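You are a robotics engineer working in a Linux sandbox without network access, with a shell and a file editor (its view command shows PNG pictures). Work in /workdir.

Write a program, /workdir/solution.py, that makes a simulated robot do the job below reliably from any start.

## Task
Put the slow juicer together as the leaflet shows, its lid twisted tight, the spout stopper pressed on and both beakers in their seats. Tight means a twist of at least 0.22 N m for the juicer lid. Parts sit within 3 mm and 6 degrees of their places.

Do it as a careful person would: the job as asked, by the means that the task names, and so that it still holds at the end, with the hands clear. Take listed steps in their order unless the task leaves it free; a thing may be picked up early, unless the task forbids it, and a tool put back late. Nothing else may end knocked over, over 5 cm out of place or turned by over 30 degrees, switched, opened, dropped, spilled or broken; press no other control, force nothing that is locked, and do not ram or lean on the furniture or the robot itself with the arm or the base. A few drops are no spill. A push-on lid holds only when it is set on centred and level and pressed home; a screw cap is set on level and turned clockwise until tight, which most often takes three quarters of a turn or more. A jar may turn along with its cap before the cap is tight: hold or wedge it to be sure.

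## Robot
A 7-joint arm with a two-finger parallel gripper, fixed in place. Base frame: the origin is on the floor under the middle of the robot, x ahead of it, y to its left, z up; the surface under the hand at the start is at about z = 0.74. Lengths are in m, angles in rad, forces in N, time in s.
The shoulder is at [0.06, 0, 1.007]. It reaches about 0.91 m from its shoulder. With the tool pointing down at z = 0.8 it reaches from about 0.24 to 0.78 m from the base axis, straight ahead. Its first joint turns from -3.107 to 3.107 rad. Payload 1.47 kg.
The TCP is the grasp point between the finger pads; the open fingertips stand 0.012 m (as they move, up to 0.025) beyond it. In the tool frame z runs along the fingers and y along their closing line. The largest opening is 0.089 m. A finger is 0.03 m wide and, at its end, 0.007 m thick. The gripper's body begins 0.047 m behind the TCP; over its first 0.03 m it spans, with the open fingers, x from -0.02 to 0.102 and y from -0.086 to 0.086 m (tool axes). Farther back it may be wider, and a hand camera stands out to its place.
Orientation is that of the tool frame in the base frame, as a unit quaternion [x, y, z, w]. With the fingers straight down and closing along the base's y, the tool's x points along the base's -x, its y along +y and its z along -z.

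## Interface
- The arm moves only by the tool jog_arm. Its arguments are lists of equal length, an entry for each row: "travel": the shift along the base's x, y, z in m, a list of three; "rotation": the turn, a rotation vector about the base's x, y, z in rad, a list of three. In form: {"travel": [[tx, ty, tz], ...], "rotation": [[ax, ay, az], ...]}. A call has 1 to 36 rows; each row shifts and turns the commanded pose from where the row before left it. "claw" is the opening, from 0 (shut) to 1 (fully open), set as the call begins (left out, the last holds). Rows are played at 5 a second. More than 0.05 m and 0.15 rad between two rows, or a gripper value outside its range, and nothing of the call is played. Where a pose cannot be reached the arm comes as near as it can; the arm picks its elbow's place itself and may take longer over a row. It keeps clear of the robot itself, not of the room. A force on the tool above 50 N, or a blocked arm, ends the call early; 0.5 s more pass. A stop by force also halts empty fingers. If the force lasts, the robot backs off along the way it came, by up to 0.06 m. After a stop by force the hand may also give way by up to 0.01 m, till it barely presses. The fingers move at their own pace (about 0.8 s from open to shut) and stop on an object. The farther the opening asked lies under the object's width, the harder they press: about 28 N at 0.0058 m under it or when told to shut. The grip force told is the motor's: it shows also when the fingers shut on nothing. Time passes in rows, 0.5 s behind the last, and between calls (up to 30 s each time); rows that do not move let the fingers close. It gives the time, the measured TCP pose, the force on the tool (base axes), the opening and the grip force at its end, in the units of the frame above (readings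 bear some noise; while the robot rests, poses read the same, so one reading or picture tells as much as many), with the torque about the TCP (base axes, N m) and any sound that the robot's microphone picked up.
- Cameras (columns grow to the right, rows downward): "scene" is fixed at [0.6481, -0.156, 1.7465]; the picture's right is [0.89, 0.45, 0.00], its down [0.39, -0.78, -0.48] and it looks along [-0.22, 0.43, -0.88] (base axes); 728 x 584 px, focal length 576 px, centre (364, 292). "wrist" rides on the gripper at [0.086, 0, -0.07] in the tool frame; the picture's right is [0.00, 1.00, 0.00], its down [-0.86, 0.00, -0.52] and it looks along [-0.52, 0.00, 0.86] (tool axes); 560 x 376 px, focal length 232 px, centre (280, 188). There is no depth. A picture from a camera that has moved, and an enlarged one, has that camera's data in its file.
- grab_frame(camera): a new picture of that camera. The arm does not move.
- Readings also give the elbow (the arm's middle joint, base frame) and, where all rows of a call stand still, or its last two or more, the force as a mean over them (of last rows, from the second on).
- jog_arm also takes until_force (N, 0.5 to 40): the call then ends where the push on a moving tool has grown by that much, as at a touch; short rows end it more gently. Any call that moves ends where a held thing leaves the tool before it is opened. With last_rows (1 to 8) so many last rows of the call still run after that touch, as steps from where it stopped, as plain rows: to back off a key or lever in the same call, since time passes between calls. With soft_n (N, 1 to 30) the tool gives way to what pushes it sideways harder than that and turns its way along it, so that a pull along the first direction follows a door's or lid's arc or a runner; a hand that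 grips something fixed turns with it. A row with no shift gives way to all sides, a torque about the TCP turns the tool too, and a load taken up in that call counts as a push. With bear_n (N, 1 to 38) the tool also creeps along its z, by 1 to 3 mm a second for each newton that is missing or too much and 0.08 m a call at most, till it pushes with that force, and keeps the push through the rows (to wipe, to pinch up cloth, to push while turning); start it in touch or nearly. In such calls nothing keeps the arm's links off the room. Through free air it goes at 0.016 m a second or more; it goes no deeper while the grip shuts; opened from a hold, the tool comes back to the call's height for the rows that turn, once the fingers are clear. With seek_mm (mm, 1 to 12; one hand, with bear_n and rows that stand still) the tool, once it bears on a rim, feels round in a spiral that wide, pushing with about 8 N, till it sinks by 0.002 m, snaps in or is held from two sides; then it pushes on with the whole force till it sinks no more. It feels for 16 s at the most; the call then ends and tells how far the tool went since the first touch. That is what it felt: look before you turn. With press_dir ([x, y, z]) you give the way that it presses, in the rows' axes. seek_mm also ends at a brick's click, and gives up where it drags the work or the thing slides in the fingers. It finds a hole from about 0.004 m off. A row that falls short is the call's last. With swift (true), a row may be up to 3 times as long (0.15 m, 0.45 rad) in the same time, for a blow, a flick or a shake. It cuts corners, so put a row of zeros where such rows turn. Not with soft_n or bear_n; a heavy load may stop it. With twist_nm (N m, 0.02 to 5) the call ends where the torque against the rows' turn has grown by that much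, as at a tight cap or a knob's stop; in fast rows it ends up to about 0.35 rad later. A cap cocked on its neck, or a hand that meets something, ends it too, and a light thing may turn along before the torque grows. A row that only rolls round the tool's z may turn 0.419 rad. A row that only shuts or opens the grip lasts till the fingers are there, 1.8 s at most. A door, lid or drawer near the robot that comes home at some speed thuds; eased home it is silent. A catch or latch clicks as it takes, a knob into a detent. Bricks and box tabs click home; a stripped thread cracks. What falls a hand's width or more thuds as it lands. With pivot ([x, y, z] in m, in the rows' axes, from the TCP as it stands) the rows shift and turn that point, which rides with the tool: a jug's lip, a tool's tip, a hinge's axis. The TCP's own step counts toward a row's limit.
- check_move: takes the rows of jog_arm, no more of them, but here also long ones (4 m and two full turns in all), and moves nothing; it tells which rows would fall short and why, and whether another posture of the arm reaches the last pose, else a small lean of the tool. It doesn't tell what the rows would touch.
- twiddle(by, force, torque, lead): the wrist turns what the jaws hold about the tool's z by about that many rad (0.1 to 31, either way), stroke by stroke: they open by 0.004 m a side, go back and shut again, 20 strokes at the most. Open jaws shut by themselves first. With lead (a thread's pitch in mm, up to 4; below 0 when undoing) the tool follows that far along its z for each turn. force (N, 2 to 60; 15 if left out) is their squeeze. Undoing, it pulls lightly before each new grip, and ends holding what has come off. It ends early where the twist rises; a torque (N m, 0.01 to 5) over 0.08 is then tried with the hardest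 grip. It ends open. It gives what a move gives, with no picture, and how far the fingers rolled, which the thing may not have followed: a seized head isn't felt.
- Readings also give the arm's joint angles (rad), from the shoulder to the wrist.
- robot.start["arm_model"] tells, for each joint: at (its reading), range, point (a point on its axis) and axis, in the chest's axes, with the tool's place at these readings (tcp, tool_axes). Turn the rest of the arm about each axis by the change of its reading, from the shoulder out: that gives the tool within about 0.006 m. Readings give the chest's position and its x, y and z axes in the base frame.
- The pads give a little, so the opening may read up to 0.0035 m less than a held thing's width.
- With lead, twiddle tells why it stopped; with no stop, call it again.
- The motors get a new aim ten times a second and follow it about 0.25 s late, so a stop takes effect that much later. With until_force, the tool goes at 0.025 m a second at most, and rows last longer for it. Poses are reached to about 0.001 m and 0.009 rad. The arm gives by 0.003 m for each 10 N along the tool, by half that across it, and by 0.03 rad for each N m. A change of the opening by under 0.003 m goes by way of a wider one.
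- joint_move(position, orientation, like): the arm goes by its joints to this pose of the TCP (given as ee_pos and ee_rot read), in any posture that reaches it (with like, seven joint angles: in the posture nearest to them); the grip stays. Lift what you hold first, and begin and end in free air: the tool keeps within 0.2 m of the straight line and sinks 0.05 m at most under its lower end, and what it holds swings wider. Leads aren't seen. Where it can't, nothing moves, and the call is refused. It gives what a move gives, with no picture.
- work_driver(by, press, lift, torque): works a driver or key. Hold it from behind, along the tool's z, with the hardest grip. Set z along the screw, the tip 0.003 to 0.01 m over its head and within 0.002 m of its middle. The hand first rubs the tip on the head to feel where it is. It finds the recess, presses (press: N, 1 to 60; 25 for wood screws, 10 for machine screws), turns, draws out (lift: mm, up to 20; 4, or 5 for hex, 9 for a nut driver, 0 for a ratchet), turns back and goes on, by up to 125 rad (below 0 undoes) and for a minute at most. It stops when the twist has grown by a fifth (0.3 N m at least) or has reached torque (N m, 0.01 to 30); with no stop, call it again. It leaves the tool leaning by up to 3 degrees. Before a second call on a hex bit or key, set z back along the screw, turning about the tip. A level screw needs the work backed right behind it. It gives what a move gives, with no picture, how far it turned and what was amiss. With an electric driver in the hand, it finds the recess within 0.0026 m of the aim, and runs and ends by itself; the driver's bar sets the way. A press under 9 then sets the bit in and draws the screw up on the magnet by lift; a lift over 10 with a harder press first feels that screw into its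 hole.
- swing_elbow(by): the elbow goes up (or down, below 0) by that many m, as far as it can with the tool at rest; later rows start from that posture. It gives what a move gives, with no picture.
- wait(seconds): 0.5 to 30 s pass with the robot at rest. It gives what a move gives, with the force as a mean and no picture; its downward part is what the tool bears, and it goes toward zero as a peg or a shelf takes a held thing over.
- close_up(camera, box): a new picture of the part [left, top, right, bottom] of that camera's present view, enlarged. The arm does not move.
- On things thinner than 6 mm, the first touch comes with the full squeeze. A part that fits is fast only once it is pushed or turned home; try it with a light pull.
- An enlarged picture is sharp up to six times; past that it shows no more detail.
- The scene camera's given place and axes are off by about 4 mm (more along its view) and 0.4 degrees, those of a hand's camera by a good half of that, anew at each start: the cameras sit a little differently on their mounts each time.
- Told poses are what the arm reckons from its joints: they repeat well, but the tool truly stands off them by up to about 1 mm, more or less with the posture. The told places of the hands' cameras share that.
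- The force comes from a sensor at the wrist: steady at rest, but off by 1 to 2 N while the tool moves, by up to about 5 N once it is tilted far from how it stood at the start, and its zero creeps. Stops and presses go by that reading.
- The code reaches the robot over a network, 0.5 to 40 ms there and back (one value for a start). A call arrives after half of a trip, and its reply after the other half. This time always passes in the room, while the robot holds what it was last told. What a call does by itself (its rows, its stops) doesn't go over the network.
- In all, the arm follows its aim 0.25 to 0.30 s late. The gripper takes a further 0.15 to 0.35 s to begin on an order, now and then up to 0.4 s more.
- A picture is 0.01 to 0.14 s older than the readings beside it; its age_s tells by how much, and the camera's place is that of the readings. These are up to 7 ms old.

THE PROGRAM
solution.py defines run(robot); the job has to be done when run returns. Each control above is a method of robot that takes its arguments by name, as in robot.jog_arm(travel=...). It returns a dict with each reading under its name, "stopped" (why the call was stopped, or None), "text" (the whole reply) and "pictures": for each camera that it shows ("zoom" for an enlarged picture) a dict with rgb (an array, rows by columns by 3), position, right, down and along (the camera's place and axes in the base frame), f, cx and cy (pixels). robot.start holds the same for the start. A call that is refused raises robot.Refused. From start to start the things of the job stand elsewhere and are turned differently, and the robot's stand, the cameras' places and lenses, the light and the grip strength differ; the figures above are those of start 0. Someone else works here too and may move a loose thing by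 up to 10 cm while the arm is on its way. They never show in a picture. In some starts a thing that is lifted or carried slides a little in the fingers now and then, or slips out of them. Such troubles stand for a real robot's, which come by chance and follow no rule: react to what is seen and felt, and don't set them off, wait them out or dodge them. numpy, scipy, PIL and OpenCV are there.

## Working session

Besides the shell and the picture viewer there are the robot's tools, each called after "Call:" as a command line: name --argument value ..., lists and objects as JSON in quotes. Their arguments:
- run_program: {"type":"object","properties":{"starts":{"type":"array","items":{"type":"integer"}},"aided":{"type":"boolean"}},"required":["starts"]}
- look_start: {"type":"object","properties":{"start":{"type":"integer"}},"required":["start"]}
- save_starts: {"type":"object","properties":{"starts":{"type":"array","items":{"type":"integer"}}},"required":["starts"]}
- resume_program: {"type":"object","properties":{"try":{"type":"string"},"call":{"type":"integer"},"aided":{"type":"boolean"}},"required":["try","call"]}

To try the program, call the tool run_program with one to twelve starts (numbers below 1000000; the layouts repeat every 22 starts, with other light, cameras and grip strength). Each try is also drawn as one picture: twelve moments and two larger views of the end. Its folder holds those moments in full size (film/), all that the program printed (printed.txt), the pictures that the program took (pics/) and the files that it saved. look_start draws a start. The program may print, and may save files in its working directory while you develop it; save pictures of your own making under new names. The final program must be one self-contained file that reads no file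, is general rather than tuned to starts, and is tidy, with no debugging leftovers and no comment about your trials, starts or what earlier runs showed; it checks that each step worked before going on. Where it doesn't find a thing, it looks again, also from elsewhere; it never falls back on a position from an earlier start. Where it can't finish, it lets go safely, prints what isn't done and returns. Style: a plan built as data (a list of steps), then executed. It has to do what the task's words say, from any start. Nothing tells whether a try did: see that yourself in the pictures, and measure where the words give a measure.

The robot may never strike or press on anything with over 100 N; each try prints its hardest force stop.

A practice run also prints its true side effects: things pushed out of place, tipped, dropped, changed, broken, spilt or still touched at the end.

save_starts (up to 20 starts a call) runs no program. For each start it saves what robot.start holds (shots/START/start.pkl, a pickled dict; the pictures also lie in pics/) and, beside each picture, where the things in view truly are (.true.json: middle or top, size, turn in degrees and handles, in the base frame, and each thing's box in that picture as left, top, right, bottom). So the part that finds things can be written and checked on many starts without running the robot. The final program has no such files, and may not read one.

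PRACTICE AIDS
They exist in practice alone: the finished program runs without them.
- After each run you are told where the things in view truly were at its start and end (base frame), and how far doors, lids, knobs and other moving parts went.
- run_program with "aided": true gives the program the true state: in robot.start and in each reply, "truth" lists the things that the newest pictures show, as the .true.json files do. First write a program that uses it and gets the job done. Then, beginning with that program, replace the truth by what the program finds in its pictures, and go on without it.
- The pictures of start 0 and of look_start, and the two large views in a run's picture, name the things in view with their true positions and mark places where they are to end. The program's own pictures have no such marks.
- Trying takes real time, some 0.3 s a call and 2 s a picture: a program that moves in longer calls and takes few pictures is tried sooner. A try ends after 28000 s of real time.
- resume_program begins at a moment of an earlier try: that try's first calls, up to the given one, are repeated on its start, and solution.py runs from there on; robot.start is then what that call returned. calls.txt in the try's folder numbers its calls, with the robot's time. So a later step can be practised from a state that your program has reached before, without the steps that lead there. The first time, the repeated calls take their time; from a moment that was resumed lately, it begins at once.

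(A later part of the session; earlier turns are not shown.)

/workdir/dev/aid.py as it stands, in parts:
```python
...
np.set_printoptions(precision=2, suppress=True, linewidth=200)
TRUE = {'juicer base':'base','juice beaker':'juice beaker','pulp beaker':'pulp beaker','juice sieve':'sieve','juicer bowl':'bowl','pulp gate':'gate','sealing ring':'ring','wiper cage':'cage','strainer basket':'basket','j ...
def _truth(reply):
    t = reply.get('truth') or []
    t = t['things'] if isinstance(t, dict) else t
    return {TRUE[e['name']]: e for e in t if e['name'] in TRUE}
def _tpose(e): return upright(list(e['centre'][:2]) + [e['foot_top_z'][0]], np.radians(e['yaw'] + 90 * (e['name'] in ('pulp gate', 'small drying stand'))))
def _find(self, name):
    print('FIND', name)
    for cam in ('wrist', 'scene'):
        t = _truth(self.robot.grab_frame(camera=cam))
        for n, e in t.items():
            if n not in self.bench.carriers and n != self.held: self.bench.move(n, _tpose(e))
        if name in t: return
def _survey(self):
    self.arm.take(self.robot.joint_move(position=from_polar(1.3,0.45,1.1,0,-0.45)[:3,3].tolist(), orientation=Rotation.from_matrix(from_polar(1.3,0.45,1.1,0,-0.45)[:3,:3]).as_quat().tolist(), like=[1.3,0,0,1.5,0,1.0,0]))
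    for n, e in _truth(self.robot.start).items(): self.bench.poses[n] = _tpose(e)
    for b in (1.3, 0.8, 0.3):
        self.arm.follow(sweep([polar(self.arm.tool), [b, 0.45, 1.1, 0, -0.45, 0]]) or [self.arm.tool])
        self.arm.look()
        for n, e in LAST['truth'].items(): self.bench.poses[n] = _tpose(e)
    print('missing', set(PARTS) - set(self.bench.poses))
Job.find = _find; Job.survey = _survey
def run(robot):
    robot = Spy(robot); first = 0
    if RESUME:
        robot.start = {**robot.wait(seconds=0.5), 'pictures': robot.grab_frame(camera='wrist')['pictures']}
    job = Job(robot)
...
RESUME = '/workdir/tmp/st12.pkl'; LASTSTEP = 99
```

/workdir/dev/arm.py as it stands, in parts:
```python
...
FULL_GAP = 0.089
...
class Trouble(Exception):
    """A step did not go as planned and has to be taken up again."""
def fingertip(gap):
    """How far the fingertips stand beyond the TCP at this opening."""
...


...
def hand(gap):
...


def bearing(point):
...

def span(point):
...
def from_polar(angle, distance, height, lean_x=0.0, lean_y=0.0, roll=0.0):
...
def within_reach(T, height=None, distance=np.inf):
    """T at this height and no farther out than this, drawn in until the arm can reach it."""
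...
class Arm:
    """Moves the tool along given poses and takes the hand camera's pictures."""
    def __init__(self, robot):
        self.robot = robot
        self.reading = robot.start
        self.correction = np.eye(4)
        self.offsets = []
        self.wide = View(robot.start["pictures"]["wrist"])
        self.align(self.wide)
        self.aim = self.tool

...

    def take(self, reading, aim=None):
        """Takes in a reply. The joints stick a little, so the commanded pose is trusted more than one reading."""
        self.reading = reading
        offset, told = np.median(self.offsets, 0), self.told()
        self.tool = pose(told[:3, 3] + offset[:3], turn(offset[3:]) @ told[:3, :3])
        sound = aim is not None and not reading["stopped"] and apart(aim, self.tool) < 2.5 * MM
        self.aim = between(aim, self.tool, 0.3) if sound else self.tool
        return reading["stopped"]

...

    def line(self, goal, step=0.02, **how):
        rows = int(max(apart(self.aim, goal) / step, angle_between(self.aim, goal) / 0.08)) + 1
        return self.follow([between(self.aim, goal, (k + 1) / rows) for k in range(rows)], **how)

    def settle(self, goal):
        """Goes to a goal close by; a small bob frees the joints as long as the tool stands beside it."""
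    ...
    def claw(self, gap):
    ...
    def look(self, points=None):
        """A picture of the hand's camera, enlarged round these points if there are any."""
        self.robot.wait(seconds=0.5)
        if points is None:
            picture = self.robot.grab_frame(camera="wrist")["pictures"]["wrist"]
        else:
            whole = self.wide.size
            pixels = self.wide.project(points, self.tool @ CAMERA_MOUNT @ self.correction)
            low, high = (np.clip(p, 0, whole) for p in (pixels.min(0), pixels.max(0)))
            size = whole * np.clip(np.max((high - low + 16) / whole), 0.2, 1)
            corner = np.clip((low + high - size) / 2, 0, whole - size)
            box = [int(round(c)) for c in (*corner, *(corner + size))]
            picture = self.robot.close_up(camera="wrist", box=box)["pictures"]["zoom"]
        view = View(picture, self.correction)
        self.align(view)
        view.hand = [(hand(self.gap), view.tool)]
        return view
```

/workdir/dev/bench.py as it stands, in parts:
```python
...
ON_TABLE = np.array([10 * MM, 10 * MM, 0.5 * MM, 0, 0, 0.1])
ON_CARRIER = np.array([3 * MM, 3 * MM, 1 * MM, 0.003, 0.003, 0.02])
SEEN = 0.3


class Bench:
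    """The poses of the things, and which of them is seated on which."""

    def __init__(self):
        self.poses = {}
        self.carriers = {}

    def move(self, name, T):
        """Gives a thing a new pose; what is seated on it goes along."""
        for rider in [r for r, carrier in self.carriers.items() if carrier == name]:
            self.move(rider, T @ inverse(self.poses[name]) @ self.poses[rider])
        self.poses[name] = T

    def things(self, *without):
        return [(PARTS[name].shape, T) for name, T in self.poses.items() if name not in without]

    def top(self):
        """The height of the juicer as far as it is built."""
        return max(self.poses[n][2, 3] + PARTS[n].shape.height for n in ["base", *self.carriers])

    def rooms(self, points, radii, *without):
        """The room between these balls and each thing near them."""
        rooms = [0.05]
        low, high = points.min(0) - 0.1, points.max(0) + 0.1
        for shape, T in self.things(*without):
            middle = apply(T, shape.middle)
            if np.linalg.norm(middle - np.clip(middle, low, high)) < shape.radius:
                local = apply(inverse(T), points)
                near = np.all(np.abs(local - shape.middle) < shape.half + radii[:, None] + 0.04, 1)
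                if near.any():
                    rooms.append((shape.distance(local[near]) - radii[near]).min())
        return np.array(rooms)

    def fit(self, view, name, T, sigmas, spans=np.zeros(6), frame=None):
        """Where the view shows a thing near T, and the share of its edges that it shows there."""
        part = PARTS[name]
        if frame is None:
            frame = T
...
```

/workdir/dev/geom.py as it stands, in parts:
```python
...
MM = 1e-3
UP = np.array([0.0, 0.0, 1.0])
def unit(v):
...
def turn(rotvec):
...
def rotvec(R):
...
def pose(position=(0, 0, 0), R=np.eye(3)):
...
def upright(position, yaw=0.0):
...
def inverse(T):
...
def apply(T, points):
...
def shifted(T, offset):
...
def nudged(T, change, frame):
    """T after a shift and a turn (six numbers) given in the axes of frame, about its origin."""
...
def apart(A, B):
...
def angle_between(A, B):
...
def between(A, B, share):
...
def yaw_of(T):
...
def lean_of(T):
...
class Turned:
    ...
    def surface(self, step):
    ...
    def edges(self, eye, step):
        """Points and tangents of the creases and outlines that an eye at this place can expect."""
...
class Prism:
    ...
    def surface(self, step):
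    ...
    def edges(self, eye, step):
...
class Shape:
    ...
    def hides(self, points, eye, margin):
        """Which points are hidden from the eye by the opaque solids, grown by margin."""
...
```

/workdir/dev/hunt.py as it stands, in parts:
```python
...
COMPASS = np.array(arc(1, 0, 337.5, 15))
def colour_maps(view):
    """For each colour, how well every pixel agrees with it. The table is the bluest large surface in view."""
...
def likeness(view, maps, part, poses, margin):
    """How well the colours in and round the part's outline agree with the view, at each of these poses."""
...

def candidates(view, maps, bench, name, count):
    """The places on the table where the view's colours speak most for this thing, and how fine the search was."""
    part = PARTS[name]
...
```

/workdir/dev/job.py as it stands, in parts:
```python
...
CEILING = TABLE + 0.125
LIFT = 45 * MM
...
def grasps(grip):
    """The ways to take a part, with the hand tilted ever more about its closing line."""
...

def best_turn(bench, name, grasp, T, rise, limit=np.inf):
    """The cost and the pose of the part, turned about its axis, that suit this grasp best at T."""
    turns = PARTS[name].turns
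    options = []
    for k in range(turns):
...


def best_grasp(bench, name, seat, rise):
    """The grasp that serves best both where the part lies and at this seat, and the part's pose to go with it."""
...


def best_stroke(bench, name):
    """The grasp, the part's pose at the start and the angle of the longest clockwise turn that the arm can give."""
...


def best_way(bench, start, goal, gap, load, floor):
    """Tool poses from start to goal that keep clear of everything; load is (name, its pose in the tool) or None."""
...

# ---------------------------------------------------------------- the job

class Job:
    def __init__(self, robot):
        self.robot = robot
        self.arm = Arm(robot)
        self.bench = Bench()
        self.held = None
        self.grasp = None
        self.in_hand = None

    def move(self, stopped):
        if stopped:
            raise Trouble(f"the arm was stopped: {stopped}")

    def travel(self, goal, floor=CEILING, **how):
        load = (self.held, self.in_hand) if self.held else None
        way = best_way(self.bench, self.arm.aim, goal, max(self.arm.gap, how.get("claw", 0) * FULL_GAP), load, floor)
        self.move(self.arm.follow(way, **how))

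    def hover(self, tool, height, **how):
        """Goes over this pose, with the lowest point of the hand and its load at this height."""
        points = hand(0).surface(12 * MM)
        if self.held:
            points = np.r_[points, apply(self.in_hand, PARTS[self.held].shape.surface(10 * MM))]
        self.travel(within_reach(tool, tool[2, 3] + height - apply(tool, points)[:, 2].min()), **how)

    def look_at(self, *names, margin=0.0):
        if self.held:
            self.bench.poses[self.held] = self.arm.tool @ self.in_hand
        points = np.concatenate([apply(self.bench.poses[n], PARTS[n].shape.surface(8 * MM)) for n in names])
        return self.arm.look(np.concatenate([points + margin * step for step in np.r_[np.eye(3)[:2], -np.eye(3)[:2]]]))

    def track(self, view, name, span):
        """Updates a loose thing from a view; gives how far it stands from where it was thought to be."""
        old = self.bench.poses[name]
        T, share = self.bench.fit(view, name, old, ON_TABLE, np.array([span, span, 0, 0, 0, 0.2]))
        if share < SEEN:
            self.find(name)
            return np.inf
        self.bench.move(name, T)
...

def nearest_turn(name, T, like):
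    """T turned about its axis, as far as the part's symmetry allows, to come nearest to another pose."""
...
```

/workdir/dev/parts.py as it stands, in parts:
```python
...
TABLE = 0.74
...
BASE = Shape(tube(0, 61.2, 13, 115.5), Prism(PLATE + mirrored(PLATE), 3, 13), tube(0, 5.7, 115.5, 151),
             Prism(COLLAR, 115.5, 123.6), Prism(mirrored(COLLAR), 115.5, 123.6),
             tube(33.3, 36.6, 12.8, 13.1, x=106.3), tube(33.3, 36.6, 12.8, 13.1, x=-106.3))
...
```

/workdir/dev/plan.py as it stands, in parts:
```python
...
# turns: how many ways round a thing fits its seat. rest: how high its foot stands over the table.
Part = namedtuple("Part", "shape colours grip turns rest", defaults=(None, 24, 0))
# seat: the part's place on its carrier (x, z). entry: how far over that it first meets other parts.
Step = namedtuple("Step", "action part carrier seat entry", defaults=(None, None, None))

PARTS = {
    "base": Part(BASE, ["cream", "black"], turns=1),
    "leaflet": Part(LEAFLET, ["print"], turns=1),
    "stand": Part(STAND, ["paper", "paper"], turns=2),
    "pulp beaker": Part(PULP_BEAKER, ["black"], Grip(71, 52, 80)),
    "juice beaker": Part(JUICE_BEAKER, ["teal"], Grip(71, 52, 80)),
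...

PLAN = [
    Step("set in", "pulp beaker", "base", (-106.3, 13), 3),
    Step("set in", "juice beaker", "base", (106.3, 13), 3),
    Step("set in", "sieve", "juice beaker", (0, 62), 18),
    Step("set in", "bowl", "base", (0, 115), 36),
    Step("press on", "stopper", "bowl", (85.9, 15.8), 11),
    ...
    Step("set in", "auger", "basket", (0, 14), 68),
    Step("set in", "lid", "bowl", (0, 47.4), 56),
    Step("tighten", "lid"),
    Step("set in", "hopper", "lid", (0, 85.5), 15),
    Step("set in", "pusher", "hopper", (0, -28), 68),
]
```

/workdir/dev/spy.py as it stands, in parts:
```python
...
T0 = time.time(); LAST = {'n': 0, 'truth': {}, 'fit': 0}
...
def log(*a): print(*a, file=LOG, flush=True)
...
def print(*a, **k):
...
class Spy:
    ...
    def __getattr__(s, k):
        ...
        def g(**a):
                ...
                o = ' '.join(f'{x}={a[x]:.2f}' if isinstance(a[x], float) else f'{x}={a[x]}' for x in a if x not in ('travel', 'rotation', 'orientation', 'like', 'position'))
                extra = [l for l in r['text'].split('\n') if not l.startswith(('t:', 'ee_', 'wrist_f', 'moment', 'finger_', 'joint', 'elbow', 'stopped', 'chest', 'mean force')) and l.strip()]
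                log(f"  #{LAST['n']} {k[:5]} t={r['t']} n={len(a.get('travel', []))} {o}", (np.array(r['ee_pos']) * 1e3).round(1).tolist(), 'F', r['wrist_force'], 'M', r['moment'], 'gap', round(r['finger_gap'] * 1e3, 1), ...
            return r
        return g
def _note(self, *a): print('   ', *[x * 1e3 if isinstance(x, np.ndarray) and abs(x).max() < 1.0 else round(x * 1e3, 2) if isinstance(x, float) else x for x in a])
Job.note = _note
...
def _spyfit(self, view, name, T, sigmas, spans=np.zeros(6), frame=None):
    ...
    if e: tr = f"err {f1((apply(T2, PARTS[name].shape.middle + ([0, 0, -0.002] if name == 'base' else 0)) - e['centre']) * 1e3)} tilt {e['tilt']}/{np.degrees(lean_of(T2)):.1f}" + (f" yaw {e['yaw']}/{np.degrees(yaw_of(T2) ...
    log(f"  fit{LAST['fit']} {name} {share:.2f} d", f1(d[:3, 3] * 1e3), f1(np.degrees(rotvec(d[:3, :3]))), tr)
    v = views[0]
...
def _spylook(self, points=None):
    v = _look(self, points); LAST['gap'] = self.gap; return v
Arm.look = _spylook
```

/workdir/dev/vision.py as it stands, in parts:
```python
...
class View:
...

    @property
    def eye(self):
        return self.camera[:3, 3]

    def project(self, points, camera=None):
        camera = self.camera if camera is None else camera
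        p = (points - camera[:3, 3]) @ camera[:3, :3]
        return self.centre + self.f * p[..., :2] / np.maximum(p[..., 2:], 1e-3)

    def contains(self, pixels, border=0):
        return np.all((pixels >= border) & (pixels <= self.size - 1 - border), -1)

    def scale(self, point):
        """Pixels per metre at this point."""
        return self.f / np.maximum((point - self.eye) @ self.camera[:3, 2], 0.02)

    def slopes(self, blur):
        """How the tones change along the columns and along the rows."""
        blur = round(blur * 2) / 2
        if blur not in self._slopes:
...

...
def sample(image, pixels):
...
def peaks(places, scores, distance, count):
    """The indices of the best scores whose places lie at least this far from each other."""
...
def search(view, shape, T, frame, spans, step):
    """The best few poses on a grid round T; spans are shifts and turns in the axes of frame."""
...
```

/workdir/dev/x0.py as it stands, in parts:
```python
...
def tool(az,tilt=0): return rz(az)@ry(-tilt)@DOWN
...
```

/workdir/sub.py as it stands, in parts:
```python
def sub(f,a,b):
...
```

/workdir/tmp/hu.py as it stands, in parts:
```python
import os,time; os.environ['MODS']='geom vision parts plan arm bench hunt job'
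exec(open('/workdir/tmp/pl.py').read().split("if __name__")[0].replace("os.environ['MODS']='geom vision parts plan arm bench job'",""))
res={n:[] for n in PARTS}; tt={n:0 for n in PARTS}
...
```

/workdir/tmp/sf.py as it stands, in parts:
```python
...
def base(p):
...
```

```bash
cd /workdir
cp -r dev dev_ctx3a; python - <<'E'
from sub import *
between('arm.py','    def take(','    @property','''    def take(self, reading, aim):
        """Takes in a reply. The joints stick a little, so the commanded pose is trusted more than one reading."""
        self.reading, self.rested = reading, False
        self.heard += " " + str(reading.get("heard") or "")
        offset, told = np.median(self.offsets, 0), self.told()
        self.tool = pose(told[:3, 3] + offset[:3], turn(offset[3:]) @ told[:3, :3])
        sound = not reading["stopped"] and apart(aim, self.tool) < 2.5 * MM
        self.aim = between(aim, self.tool, 0.3) if sound else self.tool

''')
sub('arm.py','        self.offsets = []\n','        self.offsets = []\n        self.heard = ""\n        self.rested = True\n')
between('arm.py','    @property\n    def force','    def line(','''    @property
    def twist(self):
        return self.reading["moment"][2]

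    def follow(self, poses, **how):
        """Plays the poses as rows; tells whether they ended at the force or the twist that was asked for."""
        for first in range(0, len(poses), 36):
            rows = [self.aim, *poses[first:first + 36]]
            self.take(self.robot.jog_arm(
                travel=[(b - a)[:3, 3].tolist() for a, b in zip(rows, rows[1:])],
                rotation=[rotvec(b[:3, :3] @ a[:3, :3].T).round(9).tolist() for a, b in zip(rows, rows[1:])],
                **how), rows[-1])
            if self.reading["stopped"]:
                if "asked" not in self.reading["stopped"]:
                    raise Trouble(self.reading["stopped"].split(";")[0])
                return True
        return False

''')
sub('arm.py','        self.robot.wait(seconds=0.5)\n','        if not self.rested:\n            self.take(self.robot.wait(seconds=0.5), self.aim)\n            self.rested = True\n')
between('bench.py','class Bench:','    def things','''class Bench:
    """The poses of the things, which of them is seated on which, and which have to be looked for."""

    def __init__(self):
        self.poses = {}
        self.carriers = {}
        self.lost = set(PARTS) - {"stand"}
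        self.feet = []

    def riders(self, name):
        return [n for rider, carrier in self.carriers.items() if carrier == name for n in (rider, *self.riders(rider))]

    def move(self, name, T):
        """Gives a thing a new pose; what is seated on it goes along."""
        for rider in self.riders(name):
            self.poses[rider] = T @ inverse(self.poses[name]) @ self.poses[rider]
        self.poses[name] = T

    def found(self, name, T):
        self.move(name, T)
        self.lost.discard(name)
        self.feet.append(T[:2, 3])
        if name == "gate" and lean_of(T) < 0.1:
            self.poses["stand"] = shifted(T, -PARTS[name].rest * MM * UP)

    def seat(self, step):
        carrier = self.poses[step.carrier]
        return upright(apply(carrier, np.array([step.seat[0], 0, step.seat[1]]) * MM), yaw_of(carrier))

''')
sub('bench.py','for name, T in self.poses.items() if name not in without]','for name, T in self.poses.items() if name not in {*without, *self.lost}]')
between('hunt.py','def candidates(',None,'''def candidates(view, maps, bench, name):
    """The poses on the table for which the view's colours speak most."""
    part = PARTS[name]
    step = max(3 * MM, part.shape.radius / 9)
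    x, y = np.meshgrid(np.arange(-0.3, 1.0, step), np.arange(-0.3, 1.0, step))
    feet = np.c_[x.ravel(), y.ravel(), np.full(x.size, TABLE + part.rest * MM)]
    middles = feet + part.shape.middle[2] * UP
    pixels = view.project(middles).reshape(*x.shape, 2)
    size = int(part.shape.radius * view.f / (view.eye[2] - TABLE)) + 3
    keep = (view.contains(pixels) & (sample(cv2.blur(maps[part.colours[0]], (size, size)), pixels) > 0.1)
            & (sample(cv2.blur(maps["table"], (4 * size, 4 * size)), pixels) > (0.1 if size > 30 else 0.25))).ravel()
    for shape, T in view.hand + bench.things("stand", *bench.riders(name)):
        local = apply(inverse(T), middles[keep])
        keep[keep] = (shape.distance(local) > 0) & ~shape.hides(local, apply(inverse(T), view.eye), 0)
    yaws = np.arange(0, 2 * np.pi / part.turns, max(1.5 * step, 8 * MM) / part.shape.radius) if part.turns < 24 else [0]
    poses = np.tile([upright((0, 0, 0), yaw) for yaw in yaws], (keep.sum(), 1, 1))
    poses[:, :3, 3] = np.repeat(feet[keep], len(yaws), 0)
    if name == "leaflet":
        poses = poses[np.sum(poses[:, :2, 1] * unit(poses[:, :2, 3]), 1) > 0.7]
    if not len(poses):
        return []
    scores = np.concatenate([likeness(view, maps, part, chunk, step)
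                             for chunk in np.array_split(poses, len(poses) // 2000 + 1)])
    return [poses[i] for i in peaks(poses[:, :2, 3], scores, part.shape.radius, 3) if scores[i] > 0.42]
''')
sub('job.py','''def best_turn(bench, name, grasp, T, rise, limit=np.inf):
    """The cost and the pose of the part, turned about its axis, that suit this grasp best at T."""
    turns = PARTS[name].turns
''','''def best_turn(bench, name, grasp, T, rise, limit=np.inf, turns=None):
    """The cost and the pose of the part, turned about its axis, that suit this grasp best at T."""
    turns = turns or PARTS[name].turns
''')
between('job.py','def best_grasp(','def best_stroke','''def best_grasp(bench, name, goals):
    """The grasp that serves best where the part lies and at the goals (pose, rise), and the part's pose for it."""
    best = np.inf, None, None
    for grasp in grasps(PARTS[name].grip):
        cost = (grasp.tilt / 0.25) ** 2
        for T, rise in (*goals, (bench.poses[name], LIFT)):
            if cost < best[0]:
                more, turned = best_turn(bench, name, grasp, T, rise, best[0] - cost)
                cost += more
        if cost < best[0]:
            best = cost, grasp, turned
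    return best[1:]


def best_spot(bench, name, grasp):
    """A free place between the spots where things have stood, at which the held part can be set down."""
    shape, hull = PARTS[name].shape, cv2.convexHull(np.float32(bench.feet))
    spots = []
    for angle, distance in product(np.arange(-0.2, 1.8, 0.05), np.arange(0.42, 0.66, 0.03)):
        foot = from_polar(angle, distance, TABLE)[:3, 3]
        if cv2.pointPolygonTest(hull, tuple(foot[:2]), True) > 0.02:
            room = min(s.distance(apply(inverse(T), foot + np.outer([0.005, 0.05, 0.1], UP))).min()
                       for s, T in bench.things(name)) - np.linalg.norm(shape.half[:2])
            spots.append((abs(distance - 0.52) / 4 - min(room, 0.1), len(spots), foot, room))
    for _, _, foot, room in sorted(spots)[:20]:
        _, T = best_turn(bench, name, grasp, upright(foot), LIFT, turns=24)
        if room > 0 and T is not None:
            return T
    raise Trouble(f"there is no free place for the {name}")


''')
s=open('dev/job.py').read(); i=s.index('# ---------------------------------------------------------------- the job')
open('dev/ways.py','w').write(s[:i]+s[s.index('def nearest_turn'):])
open('dev/job.py','w').write('''

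# ---------------------------------------------------------------- the job

# Bearing and distance of the places on the table that the hand's camera looks down on in a search.
LOOKOUTS = [(0.75, 0.6), (0.3, 0.56), (1.2, 0.56), (0.75, 0.44), (-0.1, 0.65), (1.6, 0.65), (0.5, 0.68), (1.0, 0.68)]
ATTEMPTS = 6
TWIST = 0.38


class Job:
    def __init__(self, robot):
        self.arm = Arm(robot)
        self.bench = Bench()
        self.held = self.grasp = self.in_hand = None
        self.way_out = None

    # ---- moving

    def travel(self, goal, floor=CEILING, **how):
        load = (self.held, self.in_hand) if self.held else None
        gap = max(self.arm.gap, how.get("claw", 0) * FULL_GAP)
        if self.arm.follow(best_way(self.bench, self.arm.aim, goal, gap, load, floor), **how):
            raise Trouble("something is in the way")

    def hover(self, tool, height, **how):
        """Goes over this pose, with the lowest point of the hand and its load at this height."""
        points = hand(0).surface(12 * MM)
        if self.held:
            points = np.r_[points, apply(self.in_hand, PARTS[self.held].shape.surface(10 * MM))]
        self.travel(within_reach(tool, tool[2, 3] + height - apply(tool, points)[:, 2].min()), **how)

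    def overlook(self, angle, distance):
        self.travel(from_polar(angle, np.clip(distance - 0.1, 0.34, 0.58), TABLE + 0.42, lean_y=-0.54), TABLE + 0.2)

    # ---- seeing

    def look_at(self, *names, margin=0.0):
        if self.held:
            self.bench.poses[self.held] = self.arm.tool @ self.in_hand
        return self.picture([(name, self.bench.poses[name]) for name in names], margin)

    def picture(self, things, margin):
        points = np.concatenate([apply(T, PARTS[name].shape.surface(8 * MM)) for name, T in things])
        view = self.arm.look(np.concatenate([points + margin * np.r_[way, 0] for way in COMPASS[::4]]))
        if self.held:
            self.bench.poses[self.held] = view.tool @ self.in_hand
        return view

    def hunt(self, names):
        """Looks for lost things from where the hand is: by their colours first, then closely by their edges."""
        wide = self.arm.look()
        maps = colour_maps(wide)
        for name in names:
            part = PARTS[name]
            shift = max(15 * MM, part.shape.radius / 5)
            spans = np.array([shift, shift, 0, 0, 0, 0.25 if part.turns == 1 else 1.6])
            for guess in candidates(wide, maps, self.bench, name):
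                view = self.picture([(name, guess)], shift)
                fits = [self.bench.fit(view, name, guess @ upright((0, 0, 0), angle), ROUGHLY, spans)
                        for angle in ((0, np.pi) if name == "base" else (0,))]
                T, share = max(fits, key=lambda fit: fit[1])
                if share >= part.seen:
                    self.bench.found(name, upright(np.r_[T[:2, 3], guess[2, 3]], yaw_of(T)))
                    break

    def find(self, *names):
        """Searches for the lost ones of these things, first near where they were last."""
        last = [self.bench.poses[n][:3, 3] for n in names if n in self.bench.lost and n in self.bench.poses]
        for lookout in [(bearing(p), span(p)) for p in last] + LOOKOUTS:
            if self.bench.lost.intersection(names):
                self.overlook(*lookout)
                self.hunt([name for name in names if name in self.bench.lost])
        if self.bench.lost.intersection(names):
            raise Trouble("not found: " + ", ".join(self.bench.lost.intersection(names)))

    def track(self, view, name, shift):
        """Updates a loose thing from a view; gives how far it stands from where it was thought to be."""
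        old, points = self.bench.poses[name], PARTS[name].shape.surface(8 * MM)
        T, share = self.bench.fit(view, name, old, ON_TABLE, np.array([shift, shift, 0, 0, 0, 0.2]))
        if share < PARTS[name].seen:
            self.bench.lost.add(name)
            self.find(name)
            return np.inf
        self.bench.move(name, T)
        return np.linalg.norm(apply(T, points) - apply(old, points), axis=1).max()

    def check_hold(self, view):
        """Measures how the part sits in the fingers: it slides downward and swings about their closing line."""
        part, closing = PARTS[self.held], view.tool[:3, 1]
        level = unit(np.cross(UP, closing))
        frame = pose(apply(view.tool, [0, 0, fingertip(self.arm.gap) - self.grasp.depth / 2]),
                     np.c_[level, closing, np.cross(level, closing)])
        pinch = bool(part.grip.radius)
        sigmas = np.array([0.7 * MM, 0.5 * MM, 3 * MM, 0.03 if pinch else 0.003, 0.03, 0.02 * (part.turns < 24 or pinch)])
        T, share = self.bench.fit(view, self.held, view.tool @ self.in_hand, sigmas,
                                  np.array([2 * MM, 0, 10 * MM, 0, 0.15, 0.15 * pinch]), frame)
        if share >= 0.6 * part.seen:
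            self.in_hand, self.bench.poses[self.held] = inverse(view.tool) @ T, T
        return share >= 0.6 * part.seen

    def check_seat(self, step, view):
        """Tells whether the view shows the part in its seat, and notes where it shows it."""
        part, home = PARTS[step.part], nearest_turn(step.part, self.bench.seat(step), self.bench.poses[step.part])
        T, share = self.bench.fit(view, step.part, home, IN_SEAT, np.array([3 * MM, 3 * MM, 6 * MM, 0, 0, 0]))
        off = inverse(home) @ T
        self.note("seated", off[:3, 3], f"lean {np.degrees(lean_of(T)):.1f} share {share:.2f}")
        if share < 0.8 * part.seen:
            return False
        if np.linalg.norm(apply(off, part.shape.middle) - part.shape.middle) > 3 * MM or angle_between(home, T) > 0.09:
            self.bench.poses[step.part] = T
            return False
        self.bench.poses[step.part] = upright(np.r_[T[:2, 3], home[2, 3]], yaw_of(T))
        return True

    # ---- handling

    def holds(self):
        return bool(self.held) and -4.5 * MM < self.arm.gap - self.grasp.width < 1.5 * MM and self.arm.gap > 1 * MM

    def take_hold(self, name, grasp, T):
        """Goes down round the part from just over it and shuts the fingers."""
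        self.way_out = self.arm.aim
        self.arm.line(shifted(T @ grasp.pose, (grasp.depth + 6 * MM) * (T[:3, :3] @ grasp.away)))
        if self.arm.line(T @ grasp.pose, 4 * MM, until_force=5):
            raise Trouble(f"the fingers met something on their way round the {name}")
        self.arm.claw(0)
        self.held, self.grasp, self.in_hand = name, grasp, inverse(self.arm.tool) @ T
        self.in_hand[1, 3] = inverse(grasp.pose)[1, 3]
        if not self.holds():
            raise Trouble(f"the fingers did not close on the {name}")

    def let_go(self):
        T = self.bench.poses[self.held] = self.arm.tool @ self.in_hand
        self.held = self.way_out = None
        self.arm.claw(self.grasp.opening)
        self.arm.line(shifted(self.arm.aim, (self.grasp.depth + 15 * MM) * (T[:3, :3] @ self.grasp.away)), 0.01)

    def pick(self, step):
        """Picks a part up so that it can go to its seat; if no grasp serves for both, it is moved first."""
        name = step.part
        for _ in range(ATTEMPTS):
            grasp, T = best_grasp(self.bench, name, [(self.bench.seat(step), step.entry * MM + 5 * MM)])
            direct = grasp is not None
            if not direct:
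                grasp, T = best_grasp(self.bench, name, [])
            if grasp is None:
                raise Trouble(f"there is no way to grasp the {name}")
            self.hover(T @ grasp.pose, max(CEILING, T[2, 3] + PARTS[name].shape.height + 0.025), claw=grasp.opening / FULL_GAP)
            if self.track(self.look_at(name, margin=0.02), name, 12 * MM) > 15 * MM:
                continue
            T = nearest_turn(name, self.bench.poses[name], T)
            self.travel(shifted(T @ grasp.pose, (grasp.depth + 15 * MM) * (T[:3, :3] @ grasp.away)), TABLE)
            if self.track(self.look_at(name, margin=0.005), name, 4 * MM) > 5 * MM:
                continue
            self.take_hold(name, grasp, nearest_turn(name, self.bench.poses[name], T))
            self.way_out = None
            seated = T[2, 3] > TABLE + 8 * MM
            self.arm.line(shifted(self.arm.aim, max(LIFT, seated * (step.entry + 5) * MM) * UP), 0.012)
            if direct:
                return
            self.put_aside()
        raise Trouble(f"the {name} could not be picked up for its seat")

    def put_aside(self):
        """Sets the held part down on a free spot of the table."""
        spot = best_spot(self.bench, self.held, self.grasp._replace(pose=inverse(self.in_hand)))
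        self.hover(spot @ inverse(self.in_hand), CEILING)
        self.check_hold(self.look_at(self.held))
        self.travel(shifted(spot, 15 * MM * UP) @ inverse(self.in_hand), TABLE)
        self.lower(spot, 4)
        name = self.held
        self.let_go()
        self.bench.poses[name] = spot

    def bring(self, step):
        """Brings the held part just over its seat; gives the pose that it has at home."""
        name, rise = step.part, step.entry * MM + 5 * MM
        for _ in range(ATTEMPTS):
            _, home = best_turn(self.bench, name, self.grasp._replace(pose=inverse(self.in_hand)), self.bench.seat(step), rise)
            if home is None:
                raise Trouble(f"the {name} cannot be brought to its seat in this grasp")
            self.hover(home @ inverse(self.in_hand), self.bench.top() + 0.025)
            view = self.look_at(name, "base")
            if not self.check_hold(view):
                raise Trouble(f"the {name} does not sit in the fingers as it should")
            if self.track(view, "base", 8 * MM) > 10 * MM:
                continue
            home = nearest_turn(name, self.bench.seat(step), home)
            self.travel(shifted(home, rise * UP) @ inverse(self.in_hand), TABLE, until_force=8)
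            view = self.look_at(name, step.carrier)
            self.check_hold(view)
            T, share = self.bench.fit(view, step.carrier, self.bench.poses[step.carrier], ON_CARRIER,
                                      np.array([2 * MM, 2 * MM, 0, 0, 0, 0.05]))
            if share >= 0.8 * PARTS[step.carrier].seen:
                self.bench.move(step.carrier, T)
                home = nearest_turn(name, self.bench.seat(step), home)
                self.arm.settle(shifted(home, rise * UP) @ inverse(self.in_hand))
                self.way_out = self.arm.aim
                return home
        raise Trouble(f"the seat of the {name} does not stay where it was seen")

    def height_over(self, home):
        return (self.arm.tool @ self.in_hand)[2, 3] - home[2, 3]

    def lower(self, home, force):
        goal = shifted(self.arm.aim, -(self.height_over(home) + 8 * MM) * UP)
        return self.arm.line(goal, 2.5 * MM, until_force=force)

    def wiggle(self):
        """Feels for the seat in a small spiral, bearing down lightly."""
        start, share = self.arm.aim, np.linspace(0, 1, 29)[1:]
        radii, angles = 1.8 * MM * np.sin(np.pi * share ** 1.5), 7 * np.pi * share
        rows = [shifted(start, [r * np.cos(a), r * np.sin(a), 0]) for r, a in zip(radii, angles)]
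        self.arm.follow(rows + [start] * 4, bear_n=3, press_dir=[0, 0, -1])

    def insert(self, step, home, force):
        """Lowers the held part until it is borne at the height of its seat."""
        for _ in range(3):
            touched = self.lower(home, force)
            self.note("lowered", self.height_over(home))
            if abs(self.height_over(home)) > 2 * MM:
                self.check_hold(self.look_at(step.part))
            if touched and abs(self.height_over(home)) <= 2 * MM:
                return
            if touched:
                self.wiggle()
        raise Trouble(f"the {step.part} does not go into its seat")

    def leave(self, step):
        self.let_go()
        if not self.check_seat(step, self.look_at(step.part, step.carrier)):
            raise Trouble(f"the {step.part} is not seen in its seat")
        self.bench.carriers[step.part] = step.carrier

    def recover(self, step):
        """After trouble: backs out, sets down what is held, and counts the step's part as lost if it fell."""
        if self.held and not self.holds():
            self.bench.poses[self.held] = self.arm.tool @ self.in_hand
            self.bench.lost.add(self.held)
            self.held = None
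            self.arm.claw(self.grasp.opening)
        if self.held in self.bench.carriers:
            self.let_go()
        if self.way_out is not None:
            way_out, self.way_out = self.way_out, None
            self.arm.line(way_out, 6 * MM)
        if self.held:
            self.put_aside()

    # ---- the steps

    def survey(self, _):
        self.find("base", "leaflet")
        self.calibrate()
        self.find(*PARTS)

    def calibrate(self):
        """Finds the camera's true place on its mount from four views of the base."""
        views, poses = [], []
        for roll, height in ((-2.2, 0.20), (-0.75, 0.18), (0.75, 0.24), (2.2, 0.18)):
            middle = self.bench.poses["base"][:3, 3]
            self.hover(from_polar(bearing(middle), span(middle), TABLE, roll=roll), TABLE + height, claw=1.0)
            views.append(self.look_at("base", margin=0.01))
            T, share = self.bench.fit(views[-1], "base", self.bench.poses["base"],
                                      np.array([10 * MM, 10 * MM, 10 * MM, 0.01, 0.01, 0.1]),
                                      np.array([12 * MM, 12 * MM, 0, 0, 0, 0.06]))
            poses.append(T)
            if share < PARTS["base"].seen:
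                self.bench.lost.add("base")
                raise Trouble("the base is no longer where it was seen")
        correction, fitted, misfit = calibrate([(v, BASE, "base", T) for v, T in zip(views, poses)],
                                               {"base": self.bench.poses["base"]}, self.arm.correction)
        if misfit > 0.4 * MM:
            self.bench.lost.add("base")
            raise Trouble("the views of the base do not agree")
        self.arm.correction = correction
        self.bench.move("base", fitted["base"])

    def set_in(self, step):
        self.find("base", step.part)
        self.pick(step)
        self.insert(step, self.bring(step), 4)
        self.leave(step)

    def press_on(self, step):
        """A harder push than needed would lever the bowl up, so the force grows only until the snap is heard."""
        self.find("base", step.part)
        self.pick(step)
        home = self.bring(step)
        self.arm.heard = ""
        for force in (4, 6, 9, 13):
            self.lower(home, force)
            self.note("pressed", self.height_over(home), self.arm.heard.strip())
            if "snap" in self.arm.heard.split("pop")[-1]:
                break
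            self.wiggle()
        else:
            raise Trouble(f"the {step.part} does not snap on")
        self.leave(step)
        if "snap" not in self.arm.heard.split("pop")[-1]:
            del self.bench.carriers[step.part]
            raise Trouble(f"the {step.part} came loose again")

    def tighten(self, step):
        """Turns the part clockwise, stroke by stroke, until the twist is reached with the part down in its seat."""
        for _ in range(12):
            grasp, T, angle = best_stroke(self.bench, step.part)
            self.travel(shifted(T @ grasp.pose, (grasp.depth + 15 * MM) * UP), TABLE, claw=grasp.opening / FULL_GAP)
            idle = self.arm.twist
            self.take_hold(step.part, grasp, T)
            tight = False
            for share in np.diff(np.linspace(0, angle, int(angle / 0.8) + 2)):
                axis = upright((self.arm.aim @ self.in_hand)[:3, 3])
                rows = [nudged(self.arm.aim, np.r_[0, 0, 0, 0, 0, -a], axis) for a in np.linspace(0, share, 15)[1:]]
                tight = self.arm.follow(rows, bear_n=6, press_dir=[0, 0, -1],
                                        twist_nm=float(np.clip(TWIST - (self.arm.twist - idle), 0.08, TWIST)))
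                self.note("twist", tight, self.height_over(self.bench.seat(step)), self.arm.twist - idle)
                if tight:
                    break
            self.let_go()
            if tight:
                if not self.check_seat(step, self.look_at(step.part)):
                    raise Trouble(f"the {step.part} binds before it is down")
                return
        raise Trouble(f"the {step.part} does not get tight")

    def stand_clear(self, _):
        self.overlook(*LOOKOUTS[0])


def carry_out(job, step, errors):
    """Does a step, taking it up again after trouble; tells whether it got done."""
    for attempt in range(ATTEMPTS):
        try:
            if attempt:
                job.recover(step)
            getattr(job, step.action.replace(" ", "_"))(step)
            return True
        except errors as trouble:
            print(f"{step.action} {step.part}: {trouble}")
    return False


def run(robot):
    job, errors = Job(robot), (Trouble, robot.Refused)
    for done, step in enumerate(PLAN):
        if not carry_out(job, step, errors):
            carry_out(job, PLAN[-1], errors)
            print("Not done:", "; ".join(f"{s.action} {s.part}" for s in PLAN[done:-1]))
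            return
    print("The juicer is put together.")
''')
sub('plan.py','"shape colours grip turns rest", defaults=(None, 24, 0))','"shape colours grip turns rest seen", defaults=(None, 24, 0, 0.33))')
sub('plan.py','"action part carrier seat entry", defaults=(None, None, None))','"action part carrier seat entry", defaults=(None, None, None))')
sub('plan.py','PLAN = [\n','PLAN = [\n    Step("survey", "the table"),\n')
sub('plan.py','(0, 47.4), 56),\n    Step("tighten", "lid"),','(0, 51.5), 52),\n    Step("tighten", "lid", "bowl", (0, 47.4)),')
sub('plan.py','(0, -28), 68),\n','(0, -28), 68),\n    Step("stand clear", "of the juicer"),\n')
sub('plan.py','["print"], turns=1','["print"], turns=1, seen=0.45')
sub('bench.py','SEEN = 0.3\n','ROUGHLY = np.array([20 * MM, 20 * MM, 4 * MM, 0, 0, 0.2])\nIN_SEAT = np.array([3 * MM, 3 * MM, 3 * MM, 0.03, 0.03, 0.05])\n')
open('dev/aid.py','w').write('''
TRUE = {'juicer base':'base','juice beaker':'juice beaker','pulp beaker':'pulp beaker','juice sieve':'sieve','juicer bowl':'bowl','pulp gate':'gate','sealing ring':'ring','wiper cage':'cage','strainer basket':'basket','juicer auger':'auger','feed hopper':'hopper','food pusher':'pusher','spout stopper':'stopper','juicer lid':'lid','small drying stand':'stand','slow juicer leaflet':'leaflet'}
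def _truth(reply):
    t = reply.get('truth') or []
    t = t['things'] if isinstance(t, dict) else t
    return {TRUE[e['name']]: e for e in t if e['name'] in TRUE}
_carry = carry_out
def carry_out(job, step, errors):
    k = PLAN.index(step)
    if RESUME and 'done' not in LAST:
        st = pickle.load(open(RESUME, 'rb'))
        if k < st['step']: return True
        LAST['done'] = 1; LAST['n'] += st['n']; job.arm.correction = st['corr']; job.bench.__dict__.update(st['bench'])
    if k > LASTSTEP: return True
    log('==', k, step.action, step.part, 'call', LAST['n'], job.arm.reading['t'], round(time.time()-T0))
    pickle.dump(dict(step=k, n=LAST['n'], corr=job.arm.correction, bench=job.bench.__dict__), open(f'state{k}.pkl', 'wb'))
    return _carry(job, step, errors)
_run = run
def run(robot):
    robot = Spy(robot)
    if RESUME:
        robot.start = {**robot.wait(seconds=0.5), 'pictures': robot.grab_frame(camera='wrist')['pictures']}
    try: _run(robot)
    except Exception: traceback.print_exc(file=__import__('sys').stdout)
    print('real', round(time.time()-T0))
''')
sub('spy.py',"def _note(self, *a): print('   ',","def _note(self, *a): log('   ',")
sub('spy.py',"'STOP ' + r['stopped'][:110] if r['stopped'] else '', ('XTRA ' + ' | '.join(extra)[:200]) if extra else '')","('HEARD ' + str(r['heard'])) if r.get('heard') else '', 'STOP ' + r['stopped'][11:60] if r['stopped'] else '', ('XTRA ' + ' | '.join(extra)[:200]) if extra else '')")
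sub('spy.py',"'stopped', 'chest',","'stopped', 'heard', 'chest',")
sub('spy.py',"LAST['gap'] = self.gap; return v","LAST['gap'] = self.gap\n    if points is None: pickle.dump(dict(views=[dict(rgb=v.rgb.astype(np.uint8), told=v.told, camera=v.camera, f=v.f, centre=v.centre, gap=self.gap)], truth=LAST['truth']), open(f\"wide{LAST['n']:03d}.pkl\", 'wb')); log(f\"  wide{LAST['n']:03d}\")\n    return v")
sub('spy.py',"""f1(np.degrees(rotvec(d[:3, :3]))), tr)""","""f1(np.degrees(rotvec(d[:3, :3]))), 'at', f1((T2[:3, 3] - TABLE * UP) * 1e3), f'{time.time()-t:.1f}s', tr)""")
E
cat > build.sh <<'E'
#!/bin/bash
# usage: build.sh            -> final build ;  build.sh dev [RESUME_STATE|-] [LASTSTEP] -> logging build
cd /workdir/dev; cat head.py geom.py vision.py parts.py plan.py arm.py bench.py hunt.py ways.py job.py > /tmp/sol.py
if [ "$1" = dev ]; then cat spy.py aid.py >> /tmp/sol.py; r=None; [ -n "$2" ] && [ "$2" != - ] && r="'$(realpath /workdir/$2)'"; echo "RESUME = $r; LASTSTEP = ${3:-99}" >> /tmp/sol.py
else sed -i '/self\.note(/d' /tmp/sol.py; fi
cp /tmp/sol.py /workdir/solution.py; python /workdir/lint.py; wc -l /workdir/solution.py
E
sed -i "s/arm bench job'/arm bench hunt ways job'/; s/arm bench hunt job'/arm bench hunt ways job'/" tmp/*.py; cat lint.py; ./build.sh dev - 0
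```

```text
import ast,sys,builtins
t=ast.parse(open('/workdir/solution.py').read())
top={n.name for n in t.body if isinstance(n,(ast.FunctionDef,ast.ClassDef))}
G=set(top)|set(dir(builtins))
for n in t.body:
    for x in ast.walk(n):
        if isinstance(n,(ast.Assign,)) and isinstance(x,ast.Name) and isinstance(x.ctx,ast.Store): G.add(x.id)
        if isinstance(x,ast.alias): G.add((x.asname or x.name).split('.')[0])
def funcs(b):
    for n in b:
        if isinstance(n,ast.FunctionDef): yield n
        if isinstance(n,ast.ClassDef): yield from funcs(n.body)
for f in funcs(t.body):
    loc={x.arg for x in ast.walk(f) if isinstance(x,ast.arg)}|{x.id for x in ast.walk(f) if isinstance(x,ast.Name) and isinstance(x.ctx,ast.Store)}
    inner={x.name for x in ast.walk(f) if isinstance(x,(ast.FunctionDef,ast.ExceptHandler)) and x is not f}
    called={x.func.id for x in ast.walk(f) if isinstance(x,ast.Call) and isinstance(x.func,ast.Name)}
    for s in loc&called&top: print('SHADOW',f.name,s)
    for x in ast.walk(f):
        if isinstance(x,ast.Name) and isinstance(x.ctx,ast.Load) and x.id not in loc|G|inner: print('UNDEFINED',f.name,x.id)
1465 /workdir/solution.py
```

Call:
run_program --starts '[2,7,17,19]' --aided true

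```text
start 2: the program ran to its end; ended at 68 s after 52 calls; force stops 0; side effects: none; picture: runs/015_start2/film.png
truly, at the start (base frame, m): juicer base middle [0.523, 0.393, 0.815], turned -30.0 degrees; juice beaker middle [0.165, 0.628, 0.78], turned -35.0 degrees; pulp beaker middle [0.779, 0.032, 0.78], turned 56.0 degrees; juice sieve middle [0.178, 0.411, 0.755], turned -50.0 degrees; juicer bowl middle [0.303, 0.723, 0.767], turned 105.0 degrees; pulp gate middle [0.402, 0.215, 0.762], turned -8.0 degrees; sealing ring middle [0.631, 0.162, 0.746], turned 126.0 degrees; wiper cage middle [0.828, 0.231, 0.773], turned -91.0 degrees; strainer basket middle [0.554, 0.129, 0.781], turned -131.0 degrees; juicer auger middle [0.7, -0.073, 0.782], turned -133.0 degrees; feed hopper middle [0.079, 0.527, 0.76], turned -48.0 degrees; food pusher middle [0.744, 0.106, 0.783], turned 44.0 degrees; spout stopper middle [0.315, 0.37, 0.75], turned -36.0 degrees; juicer lid middle [0.241, 0.531, 0.79], turned -45.0 degrees; small drying stand middle [0.402, 0.215, 0.746], turned -8.0 degrees; slow juicer leaflet middle [0.675, 0.571, 0.873], turned -40.0 degrees
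truly, at the end (base frame, m): juicer base middle [0.523, 0.393, 0.815], turned -30.0 degrees; juice beaker middle [0.165, 0.628, 0.78], turned -35.0 degrees; pulp beaker middle [0.779, 0.032, 0.78], turned 56.0 degrees; juice sieve middle [0.178, 0.411, 0.755], turned -50.0 degrees; juicer bowl middle [0.303, 0.723, 0.767], turned 105.0 degrees; pulp gate middle [0.402, 0.215, 0.762], turned -8.0 degrees; sealing ring middle [0.631, 0.162, 0.746], turned 126.0 degrees; wiper cage middle [0.828, 0.231, 0.773], turned -91.0 degrees; strainer basket middle [0.554, 0.129, 0.781], turned -131.0 degrees; juicer auger middle [0.7, -0.073, 0.782], turned -133.0 degrees; feed hopper middle [0.079, 0.527, 0.76], turned -48.0 degrees; food pusher middle [0.744, 0.106, 0.783], turned 44.0 degrees; spout stopper middle [0.315, 0.37, 0.75], turned -36.0 degrees; juicer lid middle [0.241, 0.531, 0.79], turned -45.0 degrees
The juicer is put together.
real 107

start 7: the program ran to its end; ended at 219 s after 116 calls; force stops 0; side effects: none; picture: runs/015_start7/film.png
truly, at the start (base frame, m): juicer base middle [0.476, 0.505, 0.815], turned -44.0 degrees; juice beaker middle [0.262, 0.669, 0.78], turned -105.0 degrees; pulp beaker middle [0.747, 0.074, 0.78], turned -21.0 degrees; juice sieve middle [0.275, 0.475, 0.755], turned -147.0 degrees; juicer bowl middle [0.203, 0.81, 0.767], turned 60.0 degrees; pulp gate middle [0.361, 0.41, 0.762], turned -27.0 degrees; sealing ring middle [0.378, 0.279, 0.746], turned -14.0 degrees; wiper cage middle [0.697, 0.325, 0.773], turned -69.0 degrees; strainer basket middle [0.619, 0.208, 0.781], turned 115.0 degrees; juicer auger middle [0.489, 0.177, 0.782], turned -130.0 degrees; feed hopper middle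 [0.028, 0.669, 0.76], turned 28.0 degrees; food pusher middle [0.446, 0.249, 0.783], turned -165.0 degrees; spout stopper middle [0.519, 0.254, 0.75], turned 147.0 degrees; juicer lid middle [0.165, 0.568, 0.79], turned -49.0 degrees; small drying stand middle [0.361, 0.41, 0.746], turned -27.0 degrees
truly, at the end (base frame, m): juicer base middle [0.476, 0.505, 0.815], turned -44.0 degrees; juice beaker middle [0.262, 0.669, 0.78], turned -105.0 degrees; pulp beaker middle [0.747, 0.074, 0.78], turned -21.0 degrees; juice sieve middle [0.275, 0.475, 0.755], turned -147.0 degrees; juicer bowl middle [0.203, 0.81, 0.767], turned 60.0 degrees; pulp gate middle [0.361, 0.41, 0.762], turned -27.0 degrees; sealing ring middle [0.378, 0.279, 0.746], turned -14.0 degrees; wiper cage middle [0.697, 0.325, 0.773], turned -69.0 degrees; strainer basket middle [0.619, 0.208, 0.781], turned 115.0 degrees; juicer auger middle [0.489, 0.177, 0.782], turned -130.0 degrees; feed hopper middle [0.028, 0.669, 0.76], turned 28.0 degrees; food pusher middle [0.446, 0.249, 0.783], turned -165.0 degrees; spout stopper middle [0.519, 0.254, 0.75], turned 147.0 degrees; juicer lid middle [0.165, 0.568, 0.79], turned -49.0 degrees; small drying stand middle [0.361, 0.41, 0.746], turned -27.0 degrees
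survey the table: the views of the base do not agree
survey the table: the views of the base do not agree
survey the table: the views of the base do not agree
survey the table: the views of the base do not agree
The juicer is put together.
real 294

start 17: the program ran to its end; ended at 91 s after 66 calls; force stops 0; side effects: none; picture: runs/015_start17/film.png
truly, at the start (base frame, m): juicer base middle [0.319, 0.499, 0.815], turned -57.0 degrees; juice beaker middle [-0.043, 0.743, 0.78], turned -40.0 degrees; pulp beaker middle [0.494, 0.14, 0.78], turned -37.0 degrees; juice sieve middle [0.049, 0.45, 0.755], turned -7.0 degrees; juicer bowl middle [0.136, 0.797, 0.767], turned -137.0 degrees; pulp gate middle [0.222, 0.376, 0.762], turned -65.0 degrees; sealing ring middle [0.648, 0.202, 0.746], turned 8.0 degrees; wiper cage middle [0.674, 0.433, 0.773], turned 51.0 degrees; strainer basket middle [0.483, 0.309, 0.781], turned 46.0 degrees; juicer auger middle [0.35, 0.198, 0.782], turned -95.0 degrees; feed hopper middle [-0.093, 0.622, 0.76], turned -74.0 degrees; food pusher middle [0.448, 0.072, 0.783], turned -111.0 degrees; spout stopper middle [0.139, 0.391, 0.75], turned -25.0 degrees; juicer lid middle [0.077, 0.601, 0.79], turned -45.0 degrees; small drying stand middle [0.222, 0.376, 0.746], turned -65.0 degrees
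truly, at the end (base frame, m): juicer base middle [0.319, 0.499, 0.815], turned -57.0 degrees; juice beaker middle [-0.043, 0.743, 0.78], turned -40.0 degrees; pulp beaker middle [0.494, 0.14, 0.78], turned -37.0 degrees; juice sieve middle [0.049, 0.45, 0.755], turned -7.0 degrees; juicer bowl middle [0.136, 0.797, 0.767], turned -137.0 degrees; pulp gate middle [0.222, 0.376, 0.762], turned -65.0 degrees; sealing ring middle [0.648, 0.202, 0.746], turned 8.0 degrees; wiper cage middle [0.674, 0.433, 0.773], turned 51.0 degrees; strainer basket middle [0.483, 0.309, 0.781], turned 46.0 degrees; juicer auger middle [0.35, 0.198, 0.782], turned -95.0 degrees; feed hopper middle [-0.093, 0.622, 0.76], turned -74.0 degrees; food pusher middle [0.448, 0.072, 0.783], turned -111.0 degrees; spout stopper middle [0.139, 0.391, 0.75], turned -25.0 degrees; juicer lid middle [0.077, 0.601, 0.79], turned -45.0 degrees; small drying stand middle [0.222, 0.376, 0.746], turned -65.0 degrees
The juicer is put together.
real 142

start 19: the program ran to its end; ended at 222 s after 155 calls; force stops 0; side effects: none; picture: runs/015_start19/film.png
truly, at the start (base frame, m): juicer base middle [0.481, 0.382, 0.815], turned -45.0 degrees; juice beaker middle [0.19, 0.623, 0.78], turned 5.0 degrees; pulp beaker middle [0.749, 0.037, 0.78], turned -36.0 degrees; juice sieve middle [0.332, 0.305, 0.755], turned 168.0 degrees; juicer bowl middle [0.386, 0.692, 0.767], turned -41.0 degrees; pulp gate middle [0.438, 0.201, 0.762], turned -36.0 degrees; sealing ring middle [0.489, 0.233, 0.746], turned 32.0 degrees; wiper cage middle [0.616, 0.171, 0.773], turned -81.0 degrees; strainer basket middle [0.515, 0.087, 0.781], turned 131.0 degrees; juicer auger middle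 [0.838, 0.225, 0.782], turned 57.0 degrees; feed hopper middle [0.034, 0.59, 0.76], turned 33.0 degrees; food pusher middle [0.684, 0.259, 0.783], turned -145.0 degrees; spout stopper middle [0.227, 0.32, 0.75], turned -156.0 degrees; juicer lid middle [0.222, 0.45, 0.79], turned 51.0 degrees; small drying stand middle [0.438, 0.201, 0.746], turned -36.0 degrees
truly, at the end (base frame, m): juicer base middle [0.481, 0.382, 0.815], turned -45.0 degrees; juice beaker middle [0.19, 0.623, 0.78], turned 5.0 degrees; pulp beaker middle [0.749, 0.037, 0.78], turned -36.0 degrees; juice sieve middle [0.332, 0.305, 0.755], turned 168.0 degrees; juicer bowl middle [0.386, 0.692, 0.767], turned -41.0 degrees; pulp gate middle [0.438, 0.201, 0.762], turned -36.0 degrees; sealing ring middle [0.489, 0.233, 0.746], turned 32.0 degrees; wiper cage middle [0.616, 0.171, 0.773], turned -81.0 degrees; strainer basket middle [0.515, 0.087, 0.781], turned 131.0 degrees; juicer auger middle [0.838, 0.225, 0.782], turned 57.0 degrees; feed hopper middle [0.034, 0.59, 0.76], turned 33.0 degrees; food pusher middle [0.684, 0.259, 0.783], turned -145.0 degrees; spout stopper middle [0.227, 0.32, 0.75], turned -156.0 degrees; juicer lid middle [0.222, 0.45, 0.79], turned 51.0 degrees
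survey the table: not found: leaflet
survey the table: not found: leaflet
survey the table: not found: leaflet
survey the table: not found: leaflet
survey the table: not found: leaflet
survey the table: not found: leaflet
Not done: survey the table; set in pulp beaker; set in juice beaker; set in sieve; set in bowl; press on stopper; set in gate; set in ring; set in cage; set in basket; set in auger; set in lid; tighten lid; set in hopper; set in pusher
real 280
```

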